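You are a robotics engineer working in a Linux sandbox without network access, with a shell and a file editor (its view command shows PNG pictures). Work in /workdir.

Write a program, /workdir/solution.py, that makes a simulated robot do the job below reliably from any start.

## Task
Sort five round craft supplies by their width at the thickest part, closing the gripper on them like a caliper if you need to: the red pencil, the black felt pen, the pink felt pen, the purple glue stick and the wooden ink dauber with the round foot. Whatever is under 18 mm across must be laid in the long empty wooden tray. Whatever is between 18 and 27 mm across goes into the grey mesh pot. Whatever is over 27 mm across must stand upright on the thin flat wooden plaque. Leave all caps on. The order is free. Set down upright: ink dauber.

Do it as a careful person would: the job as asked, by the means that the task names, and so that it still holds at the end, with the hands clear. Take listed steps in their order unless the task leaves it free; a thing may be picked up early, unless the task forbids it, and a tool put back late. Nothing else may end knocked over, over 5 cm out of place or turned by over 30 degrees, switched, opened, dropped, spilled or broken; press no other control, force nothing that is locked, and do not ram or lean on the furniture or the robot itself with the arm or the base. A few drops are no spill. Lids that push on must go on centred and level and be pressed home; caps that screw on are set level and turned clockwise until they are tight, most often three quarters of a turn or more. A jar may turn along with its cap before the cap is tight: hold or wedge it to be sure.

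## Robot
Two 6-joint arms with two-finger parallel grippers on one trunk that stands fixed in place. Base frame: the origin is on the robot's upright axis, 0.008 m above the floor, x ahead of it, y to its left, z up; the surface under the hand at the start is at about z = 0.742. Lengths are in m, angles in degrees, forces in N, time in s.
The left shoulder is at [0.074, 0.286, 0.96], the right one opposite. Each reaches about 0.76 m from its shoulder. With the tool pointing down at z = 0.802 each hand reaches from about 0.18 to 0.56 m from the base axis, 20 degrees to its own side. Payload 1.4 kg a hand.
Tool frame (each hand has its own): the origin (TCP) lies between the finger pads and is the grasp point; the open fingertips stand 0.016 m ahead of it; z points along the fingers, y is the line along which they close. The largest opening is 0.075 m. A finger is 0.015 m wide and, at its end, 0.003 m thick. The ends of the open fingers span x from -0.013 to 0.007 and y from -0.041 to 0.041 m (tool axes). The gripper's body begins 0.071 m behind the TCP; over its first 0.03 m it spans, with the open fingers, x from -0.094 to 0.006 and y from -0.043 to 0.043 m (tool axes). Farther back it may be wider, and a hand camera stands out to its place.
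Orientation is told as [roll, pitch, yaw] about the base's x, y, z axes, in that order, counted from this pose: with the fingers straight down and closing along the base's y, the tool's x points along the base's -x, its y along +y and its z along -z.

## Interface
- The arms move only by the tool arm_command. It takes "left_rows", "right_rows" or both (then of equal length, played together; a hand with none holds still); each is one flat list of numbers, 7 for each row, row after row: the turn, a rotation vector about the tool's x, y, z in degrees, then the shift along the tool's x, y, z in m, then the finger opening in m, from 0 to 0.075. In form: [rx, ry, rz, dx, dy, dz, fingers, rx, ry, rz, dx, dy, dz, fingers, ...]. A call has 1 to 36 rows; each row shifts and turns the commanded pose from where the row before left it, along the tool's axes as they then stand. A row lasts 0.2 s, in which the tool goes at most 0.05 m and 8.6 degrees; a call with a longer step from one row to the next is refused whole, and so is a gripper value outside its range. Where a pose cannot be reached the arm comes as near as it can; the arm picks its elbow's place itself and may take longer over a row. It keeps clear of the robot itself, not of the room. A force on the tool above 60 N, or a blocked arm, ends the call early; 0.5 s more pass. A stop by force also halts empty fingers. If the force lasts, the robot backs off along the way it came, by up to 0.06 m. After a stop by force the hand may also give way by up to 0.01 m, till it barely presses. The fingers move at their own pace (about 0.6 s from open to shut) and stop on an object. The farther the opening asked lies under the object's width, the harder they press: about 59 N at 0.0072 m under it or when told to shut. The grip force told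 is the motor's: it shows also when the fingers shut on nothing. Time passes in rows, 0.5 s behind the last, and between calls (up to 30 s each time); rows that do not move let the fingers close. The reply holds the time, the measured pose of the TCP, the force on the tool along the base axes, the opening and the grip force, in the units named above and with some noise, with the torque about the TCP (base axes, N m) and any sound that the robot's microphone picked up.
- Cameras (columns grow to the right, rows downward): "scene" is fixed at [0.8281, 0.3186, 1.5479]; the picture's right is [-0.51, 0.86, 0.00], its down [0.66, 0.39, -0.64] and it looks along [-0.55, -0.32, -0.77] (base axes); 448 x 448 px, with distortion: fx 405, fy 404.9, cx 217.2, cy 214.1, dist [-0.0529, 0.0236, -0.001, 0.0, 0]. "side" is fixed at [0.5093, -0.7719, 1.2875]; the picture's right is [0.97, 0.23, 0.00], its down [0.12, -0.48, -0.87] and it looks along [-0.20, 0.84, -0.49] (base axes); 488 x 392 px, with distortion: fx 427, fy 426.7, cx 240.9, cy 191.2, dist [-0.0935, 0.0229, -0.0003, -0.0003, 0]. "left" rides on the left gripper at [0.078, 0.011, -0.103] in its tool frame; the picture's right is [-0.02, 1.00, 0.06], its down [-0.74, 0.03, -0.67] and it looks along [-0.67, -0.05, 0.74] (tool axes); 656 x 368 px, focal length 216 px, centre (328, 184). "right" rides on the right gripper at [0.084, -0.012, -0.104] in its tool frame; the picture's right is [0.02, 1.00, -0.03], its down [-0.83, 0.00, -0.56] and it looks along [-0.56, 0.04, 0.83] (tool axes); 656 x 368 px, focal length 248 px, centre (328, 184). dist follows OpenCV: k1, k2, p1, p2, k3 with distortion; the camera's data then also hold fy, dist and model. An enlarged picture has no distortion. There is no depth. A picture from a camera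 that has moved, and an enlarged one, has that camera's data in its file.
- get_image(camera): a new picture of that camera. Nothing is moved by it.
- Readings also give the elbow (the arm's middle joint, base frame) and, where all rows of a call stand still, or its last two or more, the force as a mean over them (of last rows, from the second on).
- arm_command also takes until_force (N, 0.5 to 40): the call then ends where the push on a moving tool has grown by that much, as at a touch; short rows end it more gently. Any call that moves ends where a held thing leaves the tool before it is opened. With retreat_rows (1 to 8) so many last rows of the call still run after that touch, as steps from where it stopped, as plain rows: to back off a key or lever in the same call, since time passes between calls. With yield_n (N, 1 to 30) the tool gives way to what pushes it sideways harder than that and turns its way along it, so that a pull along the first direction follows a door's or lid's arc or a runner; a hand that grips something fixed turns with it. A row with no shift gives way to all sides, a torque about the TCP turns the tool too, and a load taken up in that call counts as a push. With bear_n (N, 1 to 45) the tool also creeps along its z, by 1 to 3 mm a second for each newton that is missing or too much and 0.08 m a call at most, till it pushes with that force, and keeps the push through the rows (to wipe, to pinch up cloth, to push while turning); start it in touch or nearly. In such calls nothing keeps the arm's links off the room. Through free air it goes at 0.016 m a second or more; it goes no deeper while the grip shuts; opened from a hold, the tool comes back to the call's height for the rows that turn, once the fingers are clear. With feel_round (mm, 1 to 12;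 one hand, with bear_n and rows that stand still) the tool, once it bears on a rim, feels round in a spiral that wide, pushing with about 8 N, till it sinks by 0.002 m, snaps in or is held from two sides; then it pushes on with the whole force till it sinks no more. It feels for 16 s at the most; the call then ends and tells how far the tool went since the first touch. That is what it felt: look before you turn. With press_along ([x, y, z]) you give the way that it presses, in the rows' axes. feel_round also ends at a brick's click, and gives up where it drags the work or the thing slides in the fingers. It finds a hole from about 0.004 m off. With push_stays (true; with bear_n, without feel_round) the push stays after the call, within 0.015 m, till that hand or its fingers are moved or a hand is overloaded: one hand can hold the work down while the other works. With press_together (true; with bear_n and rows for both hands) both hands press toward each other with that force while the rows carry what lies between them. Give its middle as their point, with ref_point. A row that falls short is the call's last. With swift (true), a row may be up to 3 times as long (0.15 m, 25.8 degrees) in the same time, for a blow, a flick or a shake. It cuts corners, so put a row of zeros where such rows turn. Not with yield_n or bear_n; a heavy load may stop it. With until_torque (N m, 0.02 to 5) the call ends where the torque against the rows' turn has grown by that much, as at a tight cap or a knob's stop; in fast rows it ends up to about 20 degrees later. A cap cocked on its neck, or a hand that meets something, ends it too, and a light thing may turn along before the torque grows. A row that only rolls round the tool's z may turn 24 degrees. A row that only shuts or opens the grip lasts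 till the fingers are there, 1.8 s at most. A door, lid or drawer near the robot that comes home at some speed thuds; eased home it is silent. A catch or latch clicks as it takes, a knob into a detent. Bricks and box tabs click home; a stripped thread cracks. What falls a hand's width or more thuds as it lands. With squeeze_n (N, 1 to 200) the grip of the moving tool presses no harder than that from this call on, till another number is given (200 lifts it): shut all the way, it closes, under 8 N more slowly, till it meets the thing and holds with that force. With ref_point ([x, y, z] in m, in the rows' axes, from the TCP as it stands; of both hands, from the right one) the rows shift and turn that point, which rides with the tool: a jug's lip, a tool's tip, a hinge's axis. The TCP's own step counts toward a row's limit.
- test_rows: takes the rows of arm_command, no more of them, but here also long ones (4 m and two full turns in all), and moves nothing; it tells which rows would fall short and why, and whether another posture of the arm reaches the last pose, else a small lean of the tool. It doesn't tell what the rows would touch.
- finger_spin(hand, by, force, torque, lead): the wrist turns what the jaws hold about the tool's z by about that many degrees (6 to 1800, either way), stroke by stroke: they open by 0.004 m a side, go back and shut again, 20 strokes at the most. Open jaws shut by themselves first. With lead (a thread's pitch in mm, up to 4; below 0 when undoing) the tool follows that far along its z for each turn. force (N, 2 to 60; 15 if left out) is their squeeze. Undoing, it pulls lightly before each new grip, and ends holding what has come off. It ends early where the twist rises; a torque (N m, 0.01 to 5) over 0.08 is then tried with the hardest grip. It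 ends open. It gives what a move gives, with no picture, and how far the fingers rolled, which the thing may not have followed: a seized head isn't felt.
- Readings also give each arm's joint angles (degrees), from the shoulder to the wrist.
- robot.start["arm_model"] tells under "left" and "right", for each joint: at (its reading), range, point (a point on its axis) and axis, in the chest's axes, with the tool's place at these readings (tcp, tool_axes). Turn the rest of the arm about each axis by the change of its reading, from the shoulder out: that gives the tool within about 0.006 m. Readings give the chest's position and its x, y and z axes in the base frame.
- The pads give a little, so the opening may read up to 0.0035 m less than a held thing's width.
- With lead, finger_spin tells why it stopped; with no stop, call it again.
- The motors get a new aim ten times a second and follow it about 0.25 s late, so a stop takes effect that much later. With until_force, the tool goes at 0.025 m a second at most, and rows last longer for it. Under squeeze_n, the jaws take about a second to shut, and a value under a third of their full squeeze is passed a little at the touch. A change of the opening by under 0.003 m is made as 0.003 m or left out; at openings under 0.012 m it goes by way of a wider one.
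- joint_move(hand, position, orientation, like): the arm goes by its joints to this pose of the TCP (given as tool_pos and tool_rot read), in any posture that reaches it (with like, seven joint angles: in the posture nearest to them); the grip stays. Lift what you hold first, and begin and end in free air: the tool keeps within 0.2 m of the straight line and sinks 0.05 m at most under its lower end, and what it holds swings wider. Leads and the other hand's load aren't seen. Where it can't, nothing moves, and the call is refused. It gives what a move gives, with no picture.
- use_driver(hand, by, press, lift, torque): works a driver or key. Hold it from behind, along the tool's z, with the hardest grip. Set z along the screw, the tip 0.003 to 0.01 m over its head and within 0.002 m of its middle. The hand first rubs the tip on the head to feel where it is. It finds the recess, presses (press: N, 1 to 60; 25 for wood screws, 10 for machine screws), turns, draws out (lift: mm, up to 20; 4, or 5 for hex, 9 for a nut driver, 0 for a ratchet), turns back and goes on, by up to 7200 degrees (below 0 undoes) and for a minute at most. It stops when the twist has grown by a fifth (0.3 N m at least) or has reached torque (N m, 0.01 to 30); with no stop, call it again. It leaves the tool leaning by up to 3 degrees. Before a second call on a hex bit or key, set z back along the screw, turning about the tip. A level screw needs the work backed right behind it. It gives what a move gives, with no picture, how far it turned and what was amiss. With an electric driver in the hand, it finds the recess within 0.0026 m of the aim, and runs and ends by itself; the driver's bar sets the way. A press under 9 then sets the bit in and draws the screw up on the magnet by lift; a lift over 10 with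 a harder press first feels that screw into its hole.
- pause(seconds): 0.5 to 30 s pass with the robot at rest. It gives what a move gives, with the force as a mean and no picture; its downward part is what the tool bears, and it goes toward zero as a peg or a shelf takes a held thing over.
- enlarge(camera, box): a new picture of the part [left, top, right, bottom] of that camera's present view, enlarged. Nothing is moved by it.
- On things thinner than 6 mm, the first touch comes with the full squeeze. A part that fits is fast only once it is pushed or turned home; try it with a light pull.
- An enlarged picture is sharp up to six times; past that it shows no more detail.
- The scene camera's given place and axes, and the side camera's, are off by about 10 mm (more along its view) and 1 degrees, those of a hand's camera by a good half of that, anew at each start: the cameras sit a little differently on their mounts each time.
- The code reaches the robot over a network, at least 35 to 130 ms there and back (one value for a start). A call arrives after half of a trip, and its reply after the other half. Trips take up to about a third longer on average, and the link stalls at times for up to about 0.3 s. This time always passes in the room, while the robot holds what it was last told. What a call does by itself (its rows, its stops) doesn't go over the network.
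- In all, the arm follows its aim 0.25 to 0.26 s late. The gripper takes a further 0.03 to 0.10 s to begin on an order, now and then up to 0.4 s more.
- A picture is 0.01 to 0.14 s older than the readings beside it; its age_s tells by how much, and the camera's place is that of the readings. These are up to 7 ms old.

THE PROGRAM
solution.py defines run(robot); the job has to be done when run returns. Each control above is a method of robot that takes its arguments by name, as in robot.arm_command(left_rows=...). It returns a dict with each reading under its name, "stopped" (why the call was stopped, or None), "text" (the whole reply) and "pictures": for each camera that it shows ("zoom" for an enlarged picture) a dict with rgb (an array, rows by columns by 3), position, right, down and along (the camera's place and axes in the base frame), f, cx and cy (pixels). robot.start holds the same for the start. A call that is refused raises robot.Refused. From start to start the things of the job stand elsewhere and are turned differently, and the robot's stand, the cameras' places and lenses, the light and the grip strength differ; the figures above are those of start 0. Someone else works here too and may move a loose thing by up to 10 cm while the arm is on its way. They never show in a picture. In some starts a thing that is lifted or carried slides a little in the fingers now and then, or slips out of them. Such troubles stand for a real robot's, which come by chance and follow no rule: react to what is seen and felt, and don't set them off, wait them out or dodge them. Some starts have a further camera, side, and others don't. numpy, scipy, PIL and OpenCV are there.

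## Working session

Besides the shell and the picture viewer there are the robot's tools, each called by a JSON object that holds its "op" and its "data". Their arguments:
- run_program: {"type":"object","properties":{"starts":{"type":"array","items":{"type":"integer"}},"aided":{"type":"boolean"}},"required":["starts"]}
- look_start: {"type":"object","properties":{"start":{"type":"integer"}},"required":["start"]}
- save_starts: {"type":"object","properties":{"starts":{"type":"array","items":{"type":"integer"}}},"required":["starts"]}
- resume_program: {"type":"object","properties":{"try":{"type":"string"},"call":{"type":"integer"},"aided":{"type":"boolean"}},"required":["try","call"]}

Start 0 reads:
time_s: 0.0
left_tool_pos: [0.2662, 0.0616, 1.0233]
left_tool_rot: [-0.1, -0.5, -0.2]
left_force: [0.1, 0.7, -0.4]
left_torque: [0.0, -0.04, 0.01]
left_grip_width: 0.0751
left_grasp_force: 0.0
left_joint angles: [43.8, 16.9, 0.0, 75.1, 87.6, 90.3, 43.5]
left_elbow: [0.13, 0.233, 1.213]
right_tool_pos: [0.2993, -0.1488, 1.0241]
right_tool_rot: [-0.1, -0.3, 0.2]
right_force: [0.5, -1.3, -0.7]
right_torque: [-0.02, 0.01, 0.01]
right_grip_width: 0.0751
right_grasp_force: 0.1
right_joint angles: [28.2, 11.4, 0.0, 81.9, 86.5, 90.3, 28.0]
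right_elbow: [0.1241, -0.2661, 1.2189]
chest position: [0.0001, 0.0001, 0.96]
chest axes: [[1.0, 0.0002, 0.0], [-0.0002, 1.0, 0.0], [0.0, 0.0, 1.0]]
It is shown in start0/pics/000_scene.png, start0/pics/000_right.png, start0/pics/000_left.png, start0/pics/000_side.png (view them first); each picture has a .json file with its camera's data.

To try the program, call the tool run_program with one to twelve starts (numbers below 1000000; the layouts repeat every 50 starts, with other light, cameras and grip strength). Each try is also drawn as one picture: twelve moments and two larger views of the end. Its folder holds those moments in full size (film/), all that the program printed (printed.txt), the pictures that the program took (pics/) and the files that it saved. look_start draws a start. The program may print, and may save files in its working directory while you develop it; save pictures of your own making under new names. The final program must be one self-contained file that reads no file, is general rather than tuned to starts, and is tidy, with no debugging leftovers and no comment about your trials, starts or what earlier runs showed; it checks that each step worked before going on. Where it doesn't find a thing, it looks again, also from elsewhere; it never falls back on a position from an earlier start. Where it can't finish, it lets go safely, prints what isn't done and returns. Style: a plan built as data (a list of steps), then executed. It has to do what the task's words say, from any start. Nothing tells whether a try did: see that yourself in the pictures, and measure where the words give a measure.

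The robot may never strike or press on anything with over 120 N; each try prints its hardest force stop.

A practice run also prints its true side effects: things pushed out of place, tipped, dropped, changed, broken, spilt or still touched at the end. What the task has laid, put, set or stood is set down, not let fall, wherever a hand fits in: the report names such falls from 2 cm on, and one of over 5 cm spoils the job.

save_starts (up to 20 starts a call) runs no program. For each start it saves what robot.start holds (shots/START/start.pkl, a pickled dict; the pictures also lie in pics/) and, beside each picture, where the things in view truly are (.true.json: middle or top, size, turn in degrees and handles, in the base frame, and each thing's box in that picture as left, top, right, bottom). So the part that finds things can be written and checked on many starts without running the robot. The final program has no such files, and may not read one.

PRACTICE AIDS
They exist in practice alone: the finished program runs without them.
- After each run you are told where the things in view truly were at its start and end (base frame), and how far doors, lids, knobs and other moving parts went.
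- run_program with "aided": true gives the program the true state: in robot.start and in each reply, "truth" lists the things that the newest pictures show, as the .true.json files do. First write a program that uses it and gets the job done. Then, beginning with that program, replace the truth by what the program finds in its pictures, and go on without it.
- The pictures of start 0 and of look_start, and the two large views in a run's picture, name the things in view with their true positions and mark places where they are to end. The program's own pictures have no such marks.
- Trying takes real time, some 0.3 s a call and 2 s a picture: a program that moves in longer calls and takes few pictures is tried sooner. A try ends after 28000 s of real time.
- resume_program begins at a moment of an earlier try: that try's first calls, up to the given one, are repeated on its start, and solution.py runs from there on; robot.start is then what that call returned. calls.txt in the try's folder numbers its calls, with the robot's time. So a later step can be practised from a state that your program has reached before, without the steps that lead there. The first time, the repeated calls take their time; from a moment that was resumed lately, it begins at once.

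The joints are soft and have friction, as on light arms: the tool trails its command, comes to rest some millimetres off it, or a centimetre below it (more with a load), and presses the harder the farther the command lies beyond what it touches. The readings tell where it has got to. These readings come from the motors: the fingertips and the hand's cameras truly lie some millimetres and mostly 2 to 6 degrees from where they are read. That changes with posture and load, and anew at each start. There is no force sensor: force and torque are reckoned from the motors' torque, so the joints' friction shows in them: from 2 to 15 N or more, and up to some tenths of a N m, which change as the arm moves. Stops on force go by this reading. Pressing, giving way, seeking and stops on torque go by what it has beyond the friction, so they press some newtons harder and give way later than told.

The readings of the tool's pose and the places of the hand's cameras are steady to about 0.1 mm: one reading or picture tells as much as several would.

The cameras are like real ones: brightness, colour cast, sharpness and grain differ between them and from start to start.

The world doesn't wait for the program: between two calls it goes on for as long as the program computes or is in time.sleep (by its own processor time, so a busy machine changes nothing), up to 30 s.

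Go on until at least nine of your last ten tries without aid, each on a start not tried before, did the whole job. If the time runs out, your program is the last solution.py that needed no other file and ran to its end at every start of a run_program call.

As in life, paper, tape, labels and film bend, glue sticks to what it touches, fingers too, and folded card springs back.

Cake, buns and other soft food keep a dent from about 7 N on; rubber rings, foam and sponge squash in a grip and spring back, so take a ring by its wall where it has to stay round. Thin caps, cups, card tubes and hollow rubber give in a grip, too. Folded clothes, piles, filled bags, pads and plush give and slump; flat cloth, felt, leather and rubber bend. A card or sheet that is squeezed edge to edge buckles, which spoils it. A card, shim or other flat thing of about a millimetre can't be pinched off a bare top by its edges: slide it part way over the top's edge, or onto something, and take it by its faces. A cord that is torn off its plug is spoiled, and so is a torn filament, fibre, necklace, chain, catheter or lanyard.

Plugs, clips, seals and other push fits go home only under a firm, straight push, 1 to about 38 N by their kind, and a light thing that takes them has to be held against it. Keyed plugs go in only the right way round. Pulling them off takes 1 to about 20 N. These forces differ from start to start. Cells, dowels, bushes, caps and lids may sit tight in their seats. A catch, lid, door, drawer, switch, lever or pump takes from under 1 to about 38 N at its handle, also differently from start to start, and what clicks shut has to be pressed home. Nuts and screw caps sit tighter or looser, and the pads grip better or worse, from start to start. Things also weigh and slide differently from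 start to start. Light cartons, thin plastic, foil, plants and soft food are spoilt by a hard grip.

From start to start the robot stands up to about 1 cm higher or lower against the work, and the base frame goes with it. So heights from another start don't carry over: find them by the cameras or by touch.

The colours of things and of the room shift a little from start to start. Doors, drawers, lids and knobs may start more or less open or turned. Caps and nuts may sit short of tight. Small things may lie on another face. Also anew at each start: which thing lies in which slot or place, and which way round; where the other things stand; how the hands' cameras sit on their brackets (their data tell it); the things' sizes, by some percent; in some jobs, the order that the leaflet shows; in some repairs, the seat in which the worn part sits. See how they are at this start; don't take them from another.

```bash
cd /workdir; ls -laR . | head -50; cat start0/pics/*.json; nproc; free -g; python3 -V; python3 -c "import cv2, scipy, numpy; print(cv2.__version__, scipy.__version__, numpy.__version__)"
```

```text
.:
total 16
drwxr-xr-x  4 agent agent 4096 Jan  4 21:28 .
drwxr-xr-x 22 root  root  4096 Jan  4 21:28 ..
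drwxr-xr-x  2 agent agent 4096 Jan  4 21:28 pics
drwxr-xr-x  3 agent agent 4096 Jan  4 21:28 start0

./pics:
total 8
drwxr-xr-x 2 agent agent 4096 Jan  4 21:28 .
drwxr-xr-x 4 agent agent 4096 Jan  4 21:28 ..

./start0:
total 12
drwxr-xr-x 3 agent agent 4096 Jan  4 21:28 .
drwxr-xr-x 4 agent agent 4096 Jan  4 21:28 ..
drwxr-xr-x 2 agent agent 4096 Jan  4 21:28 pics

./start0/pics:
total 1292
drwxr-xr-x 2 agent agent   4096 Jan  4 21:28 .
drwxr-xr-x 3 agent agent   4096 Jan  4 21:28 ..
-rw-r--r-- 1 agent agent    197 Jan  1  1970 000_left.json
-rw-r--r-- 1 agent agent 347099 Jan  1  1970 000_left.png
-rw-r--r-- 1 agent agent    198 Jan  1  1970 000_right.json
-rw-r--r-- 1 agent agent 346324 Jan  1  1970 000_right.png
-rw-r--r-- 1 agent agent    273 Jan  1  1970 000_scene.json
-rw-r--r-- 1 agent agent 311345 Jan  1  1970 000_scene.png
-rw-r--r-- 1 agent agent    276 Jan  1  1970 000_side.json
-rw-r--r-- 1 agent agent 284358 Jan  1  1970 000_side.png
{"position": [0.187, 0.0728, 1.1275], "right": [0.0222, 0.998, -0.0602], "down": [0.7325, 0.0248, 0.6803], "along": [0.6804, -0.0592, -0.7304], "f": 216.2, "cx": 328.0, "cy": 184.0, "age_s": 0.042}{"position": [0.2137, -0.1608, 1.1281], "right": [-0.0228, 0.9995, 0.0252], "down": [0.8236, 0.0045, 0.5671], "along": [0.5667, 0.0336, -0.8233], "f": 248.3, "cx": 328.0, "cy": 184.0, "age_s": 0.03}{"position": [0.8281, 0.3186, 1.5479], "right": [-0.5097, 0.8603, 0.0], "down": [0.6629, 0.3928, -0.6373], "along": [-0.5483, -0.3249, -0.7706], "f": 405.0, "cx": 217.2, "cy": 214.1, "fy": 404.9, "dist": [-0.0529, 0.0236, -0.001, 0.0, 0], "model": "radial", "age_s": 0.055}{"position": [0.5093, -0.7719, 1.2875], "right": [0.9725, 0.2327, 0.0], "down": [0.1152, -0.4814, -0.8689], "along": [-0.2022, 0.845, -0.495], "f": 427.0, "cx": 240.9, "cy":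 191.2, "fy": 426.7, "dist": [-0.0935, 0.0229, -0.0003, -0.0003, 0], "model": "radial", "age_s": 0.043}2
               total        used        free      shared  buff/cache   available
Mem:               3           0           3           0           0           3
Swap:              0           0           0
Python 3.13.15
4.12.0 1.16.1 2.3.5
```

View /workdir/start0/pics/000_scene.png

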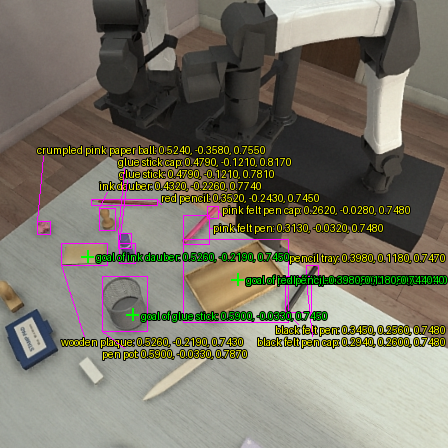

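View /workdir/start0/pics/000_right.png

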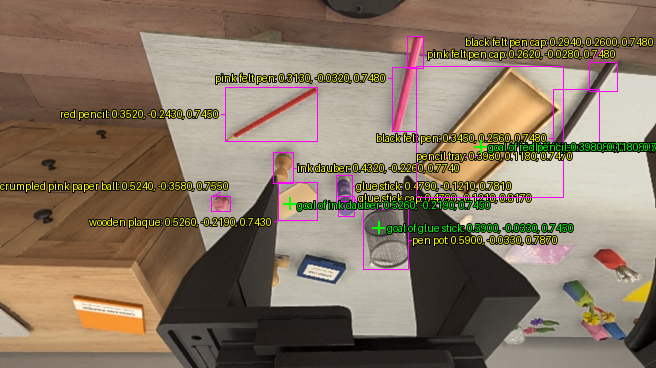

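View /workdir/start0/pics/000_left.png

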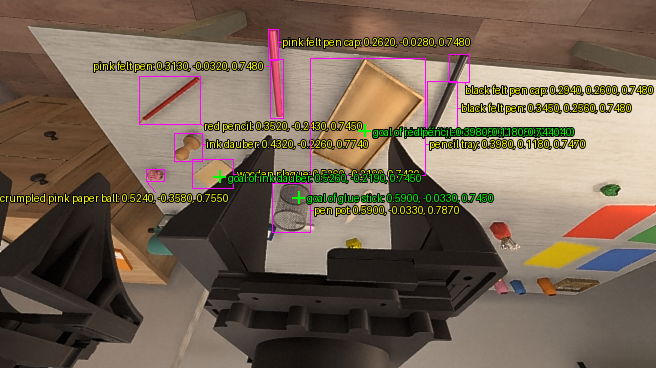

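View /workdir/start0/pics/000_side.png

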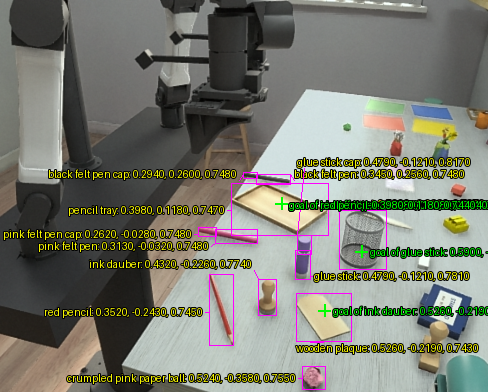

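{"op": "save_starts", "data": {"starts": [0,1,2,3,4,5,6,7,8,9,10,11,12,13,14,15,16,17,18,19]}}

```text
shots/0: start.pkl, pics/000_scene.true.json, pics/000_right.true.json, pics/000_left.true.json, pics/000_side.true.json
shots/1: start.pkl, pics/000_scene.true.json, pics/000_right.true.json, pics/000_left.true.json, pics/000_side.true.json
shots/2: start.pkl, pics/000_scene.true.json, pics/000_right.true.json, pics/000_left.true.json, pics/000_side.true.json
shots/3: start.pkl, pics/000_scene.true.json, pics/000_right.true.json, pics/000_left.true.json, pics/000_side.true.json
shots/4: start.pkl, pics/000_scene.true.json, pics/000_right.true.json, pics/000_left.true.json, pics/000_side.true.json
shots/5: start.pkl, pics/000_scene.true.json, pics/000_right.true.json, pics/000_left.true.json, pics/000_side.true.json
shots/6: start.pkl, pics/000_scene.true.json, pics/000_right.true.json, pics/000_left.true.json, pics/000_side.true.json
shots/7: start.pkl, pics/000_scene.true.json, pics/000_right.true.json, pics/000_left.true.json, pics/000_side.true.json
shots/8: start.pkl, pics/000_scene.true.json, pics/000_right.true.json, pics/000_left.true.json, pics/000_side.true.json
shots/9: start.pkl, pics/000_scene.true.json, pics/000_right.true.json, pics/000_left.true.json, pics/000_side.true.json
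shots/10: start.pkl, pics/000_scene.true.json, pics/000_right.true.json, pics/000_left.true.json, pics/000_side.true.json
shots/11: start.pkl, pics/000_scene.true.json, pics/000_right.true.json, pics/000_left.true.json, pics/000_side.true.json
shots/12: start.pkl, pics/000_scene.true.json, pics/000_right.true.json, pics/000_left.true.json, pics/000_side.true.json
shots/13: start.pkl, pics/000_scene.true.json, pics/000_right.true.json, pics/000_left.true.json, pics/000_side.true.json
shots/14: start.pkl, pics/000_scene.true.json, pics/000_right.true.json, pics/000_left.true.json, pics/000_side.true.json
shots/15: start.pkl, pics/000_scene.true.json, pics/000_right.true.json, pics/000_left.true.json, pics/000_side.true.json
shots/16: start.pkl, pics/000_scene.true.json, pics/000_right.true.json, pics/000_left.true.json, pics/000_side.true.json
shots/17: start.pkl, pics/000_scene.true.json, pics/000_right.true.json, pics/000_left.true.json, pics/000_side.true.json
shots/18: start.pkl, pics/000_scene.true.json, pics/000_right.true.json, pics/000_left.true.json, pics/000_side.true.json
shots/19: start.pkl, pics/000_scene.true.json, pics/000_right.true.json, pics/000_left.true.json, pics/000_side.true.json
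```

```bash
cd /workdir; ls shots/0 shots/0/pics; cat shots/0/pics/000_scene.true.json; echo; cat shots/0/pics/000_side.true.json | head -c 600; python3 -c "
import pickle
d=pickle.load(open('shots/0/start.pkl','rb'))
for k,v in d.items():
    if k=='pictures':
        for c,p in v.items(): print(c,{a:(b if a!='rgb' else b.shape) for a,b in p.items()})
    else: print(k,repr(v))
"
```

```text
shots/0:
pics
start.pkl

shots/0/pics:
000_left.json
000_left.png
000_left.true.json
000_right.json
000_right.png
000_right.true.json
000_scene.json
000_scene.png
000_scene.true.json
000_side.json
000_side.png
000_side.true.json
{"time_s": 0.0, "things": [{"name": "black felt pen", "centre": [0.345, 0.256, 0.748], "size": [0.012, 0.012, 0.127], "yaw": -94.0, "tilt": 90, "foot_top_z": [0.741, 0.754], "box": [285, 276, 311, 312]}, {"name": "pencil tray", "top": [0.398, 0.118, 0.744], "size": [0.192, 0.117], "yaw": -29.0}, {"name": "pink felt pen", "centre": [0.313, -0.032, 0.748], "size": [0.012, 0.012, 0.127], "yaw": -94.0, "tilt": 90, "foot_top_z": [0.741, 0.754], "box": [183, 215, 209, 244]}, {"name": "red pencil", "centre": [0.352, -0.243, 0.745], "size": [0.175, 0.008, 0.007], "yaw": -62.0, "tilt": 0, "foot_top_z": [0.741, 0.749], "box": [91, 199, 157, 205]}, {"name": "ink dauber", "centre": [0.432, -0.226, 0.774], "size": [0.031, 0.031, 0.065], "yaw": 50.0, "tilt": 0, "foot_top_z": [0.741, 0.806], "box": [99, 208, 115, 230]}, {"name": "plaque 2 face", "top": [0.526, -0.219, 0.745], "size": [0.08, 0.05], "yaw": -55.0}, {"name": "glue stick", "centre": [0.479, -0.121, 0.781], "size": [0.024, 0.024, 0.078], "yaw": -104.0, "tilt": 0, "foot_top_z": [0.742, 0.82], "box": [119, 243, 135, 263]}, {"name": "pen pot", "top": [0.59, -0.033, 0.745], "size": [0.052, 0.052], "yaw": -2.0}, {"name":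 "glue stick cap", "centre": [0.479, -0.121, 0.817], "size": [0.024, 0.024, 0.023], "yaw": -104.0, "tilt": 0, "foot_top_z": [0.806, 0.829], "box": [118, 233, 131, 248]}, {"name": "pink felt pen cap", "centre": [0.262, -0.028, 0.748], "size": [0.012, 0.012, 0.038], "yaw": -94.0, "tilt": 90, "foot_top_z": [0.741, 0.754], "box": [207, 206, 218, 218]}, {"name": "pencil tray", "centre": [0.398, 0.118, 0.747], "size": [0.2, 0.125, 0.012], "yaw": -29.0, "tilt": 0, "foot_top_z": [0.741, 0.753], "box": [183, 239, 288, 322]}, {"name": "black felt pen cap", "centre": [0.294, 0.26, 0.748], "size": [0.012, 0.012, 0.038], "yaw": -94.0, "tilt": 90, "foot_top_z": [0.741, 0.754], "box": [306, 265, 318, 280]}, {"name": "wooden plaque", "centre": [0.526, -0.219, 0.743], "size": [0.1, 0.056, 0.004], "yaw": -55.0, "tilt": 0, "foot_top_z": [0.741, 0.745], "box": [61, 243, 107, 265]}, {"name": "pen pot", "centre": [0.59, -0.033, 0.787], "size": [0.075, 0.075, 0.091], "yaw": -2.0, "tilt": 0, "foot_top_z": [0.741, 0.833], "box": [102, 276, 147, 331]}, {"name": "crumpled pink paper ball", "centre": [0.524, -0.358, 0.755], "size": [0.031, 0.03, 0.027], "yaw": -125.0, "tilt": 0, "foot_top_z": [0.741, 0.768], "box": [37, 221, 50, 234]}]}
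{"time_s": 0.0, "things": [{"name": "black felt pen", "centre": [0.345, 0.256, 0.748], "size": [0.012, 0.012, 0.127], "yaw": -94.0, "tilt": 90, "foot_top_z": [0.741, 0.754], "box": [256, 174, 290, 184]}, {"name": "pencil tray", "top": [0.398, 0.118, 0.744], "size": [0.192, 0.117], "yaw": -29.0}, {"name": "pink felt pen", "centre": [0.313, -0.032, 0.748], "size": [0.012, 0.012, 0.127], "yaw": -94.0, "tilt": 90, "foot_top_z": [0.741, 0.754], "box": [215, 229, 257, 243]}, {"name": "red pencil", "centre": [0.352, -0.243, 0.745], "size": [0.175, 0.008, 0.007], "yaw": -62.0, "tilt": 0, "foot_top_z":stopped None
text 'time_s: 0.0\nleft_tool_pos: [0.2662, 0.0616, 1.0233]\nleft_tool_rot: [-0.1, -0.5, -0.2]\nleft_force: [0.1, 0.7, -0.4]\nleft_torque: [0.0, -0.04, 0.01]\nleft_grip_width: 0.0751\nleft_grasp_force: 0.0\nleft_joint angles: [43.8, 16.9, 0.0, 75.1, 87.6, 90.3, 43.5]\nleft_elbow: [0.13, 0.233, 1.213]\nright_tool_pos: [0.2993, -0.1488, 1.0241]\nright_tool_rot: [-0.1, -0.3, 0.2]\nright_force: [0.5, -1.3, -0.7]\nright_torque: [-0.02, 0.01, 0.01]\nright_grip_width: 0.0751\nright_grasp_force: 0.1\nright_joint angles: [28.2, 11.4, 0.0, 81.9, 86.5, 90.3, 28.0]\nright_elbow: [0.1241, -0.2661, 1.2189]\nchest position: [0.0001, 0.0001, 0.96]\nchest axes: [[1.0, 0.0002, 0.0], [-0.0002, 1.0, 0.0], [0.0, 0.0, 1.0]]'
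time_s 0.0
left_tool_pos [0.2662, 0.0616, 1.0233]
left_tool_rot [-0.1, -0.5, -0.2]
left_force [0.1, 0.7, -0.4]
left_torque [0.0, -0.04, 0.01]
left_grip_width 0.0751
left_grasp_force 0.0
left_joint angles [43.8, 16.9, 0.0, 75.1, 87.6, 90.3, 43.5]
left_elbow [0.13, 0.233, 1.213]
right_tool_pos [0.2993, -0.1488, 1.0241]
right_tool_rot [-0.1, -0.3, 0.2]
right_force [0.5, -1.3, -0.7]
right_torque [-0.02, 0.01, 0.01]
right_grip_width 0.0751
right_grasp_force 0.1
right_joint angles [28.2, 11.4, 0.0, 81.9, 86.5, 90.3, 28.0]
right_elbow [0.1241, -0.2661, 1.2189]
chest position [0.0001, 0.0001, 0.96]
chest axes [[1.0, 0.0002, 0.0], [-0.0002, 1.0, 0.0], [0.0, 0.0, 1.0]]
scene {'position': array([0.8281, 0.3186, 1.5479]), 'right': array([-0.5097,  0.8603,  0.    ]), 'down': array([ 0.6629,  0.3928, -0.6373]), 'along': array([-0.5483, -0.3249, -0.7706]), 'f': 405.0, 'cx': 217.2, 'cy': 214.1, 'fy': 404.9, 'dist': array([-0.0529,  0.0236, -0.001 ,  0.    ,  0.    ]), 'model': 'radial', 'age_s': 0.055, 'rgb': (448, 448, 3)}
right {'position': array([ 0.2137, -0.1608,  1.1281]), 'right': array([-0.0228,  0.9995,  0.0252]), 'down': array([0.8236, 0.0045, 0.5671]), 'along': array([ 0.5667,  0.0336, -0.8233]), 'f': 248.3, 'cx': 328.0, 'cy': 184.0, 'age_s': 0.03, 'rgb': (368, 656, 3)}
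left {'position': array([0.187 , 0.0728, 1.1275]), 'right': array([ 0.0222,  0.998 , -0.0602]), 'down': array([0.7325, 0.0248, 0.6803]), 'along': array([ 0.6804, -0.0592, -0.7304]), 'f': 216.2, 'cx': 328.0, 'cy': 184.0, 'age_s': 0.042, 'rgb': (368, 656, 3)}
side {'position': array([ 0.5093, -0.7719,  1.2875]), 'right': array([0.9725, 0.2327, 0.    ]), 'down': array([ 0.1152, -0.4814, -0.8689]), 'along': array([-0.2022,  0.845 , -0.495 ]), 'f': 427.0, 'cx': 240.9, 'cy': 191.2, 'fy': 426.7, 'dist': array([-0.0935,  0.0229, -0.0003, -0.0003,  0.    ]), 'model': 'radial', 'age_s': 0.043, 'rgb': (392, 488, 3)}
arm_model {'left': {'at': [43.77, 16.92, 0.0, 75.08, 87.55, 90.26, 43.54], 'range': [[-148.0, 173.0], [-88.0, 118.0], [0.0, 0.0], [2.0, 175.0], [-88.0, 88.0], [2.0, 178.0], [-118.0, 118.0]], 'point': [[0.06, 0.3, -0.0409], [0.0744, 0.2861, 0.0], [0.0744, 0.2861, 0.0], [0.1299, 0.233, 0.2526], [0.3082, 0.0622, 0.304], [0.3372, 0.0344, 0.2303], [0.309, 0.0617, 0.1947]], 'axis': [[0.0, 0.0, -1.0], [0.6918, 0.7221, 0.0], [0.0, 0.0, 0.0], [0.6918, 0.7221, 0.0], [0.6918, 0.7221, 0.0], [0.7221, -0.6918, 0.0078], [-0.0088, 0.0021, 1.0]], 'slides': [False, False, False, False, False, False, False], 'tcp': [0.2661, 0.0616, 0.0633], 'tool_axes': [[-1.0, 0.0039, -0.0088], [0.004, 1.0, -0.0021], [0.0088, -0.0021, -1.0]]}, 'right': {'at': [28.24, 11.4, 0.0, 81.9, 86.53, 90.26, 28.03], 'range': [[-148.0, 173.0], [-88.0, 118.0], [0.0, 0.0], [2.0, 175.0], [-88.0, 88.0], [2.0, 178.0], [-118.0, 118.0]], 'point': [[0.06, -0.3, -0.0409], [0.0776, -0.2905, 0.0], [0.0776, -0.2905, 0.0], [0.1236, -0.2658, 0.2588], [0.3421, -0.1485, 0.3046], [0.3771, -0.1297, 0.2307], [0.3425, -0.1485, 0.1953]], 'axis': [[0.0, 0.0, 1.0], [-0.4732, 0.881, 0.0], [0.0, 0.0, 0.0], [-0.4732, 0.881, 0.0], [-0.4732, 0.881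, 0.0], [-0.881, -0.4732, -0.0031], [0.0049, -0.0026, -1.0]], 'slides': [False, False, False, False, False, False, False], 'tcp': [0.2991, -0.149, 0.0641], 'tool_axes': [[-1.0, -0.0036, -0.0049], [-0.0036, 1.0, -0.0026], [0.0049, -0.0026, -1.0]]}}
```

{"op": "save_starts", "data": {"starts": [20,21,22,23,24,25,26,27,28,29,30,31,32,33,34]}}

```text
shots/20: start.pkl, pics/000_scene.true.json, pics/000_right.true.json, pics/000_left.true.json, pics/000_side.true.json
shots/21: start.pkl, pics/000_scene.true.json, pics/000_right.true.json, pics/000_left.true.json, pics/000_side.true.json
shots/22: start.pkl, pics/000_scene.true.json, pics/000_right.true.json, pics/000_left.true.json, pics/000_side.true.json
shots/23: start.pkl, pics/000_scene.true.json, pics/000_right.true.json, pics/000_left.true.json, pics/000_side.true.json
shots/24: start.pkl, pics/000_scene.true.json, pics/000_right.true.json, pics/000_left.true.json, pics/000_side.true.json
shots/25: start.pkl, pics/000_scene.true.json, pics/000_right.true.json, pics/000_left.true.json, pics/000_side.true.json
shots/26: start.pkl, pics/000_scene.true.json, pics/000_right.true.json, pics/000_left.true.json, pics/000_side.true.json
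shots/27: start.pkl, pics/000_scene.true.json, pics/000_right.true.json, pics/000_left.true.json, pics/000_side.true.json
shots/28: start.pkl, pics/000_scene.true.json, pics/000_right.true.json, pics/000_left.true.json, pics/000_side.true.json
shots/29: start.pkl, pics/000_scene.true.json, pics/000_right.true.json, pics/000_left.true.json, pics/000_side.true.json
shots/30: start.pkl, pics/000_scene.true.json, pics/000_right.true.json, pics/000_left.true.json, pics/000_side.true.json
shots/31: start.pkl, pics/000_scene.true.json, pics/000_right.true.json, pics/000_left.true.json, pics/000_side.true.json
shots/32: start.pkl, pics/000_scene.true.json, pics/000_right.true.json, pics/000_left.true.json, pics/000_side.true.json
shots/33: start.pkl, pics/000_scene.true.json, pics/000_right.true.json, pics/000_left.true.json, pics/000_side.true.json
shots/34: start.pkl, pics/000_scene.true.json, pics/000_right.true.json, pics/000_left.true.json, pics/000_side.true.json
```

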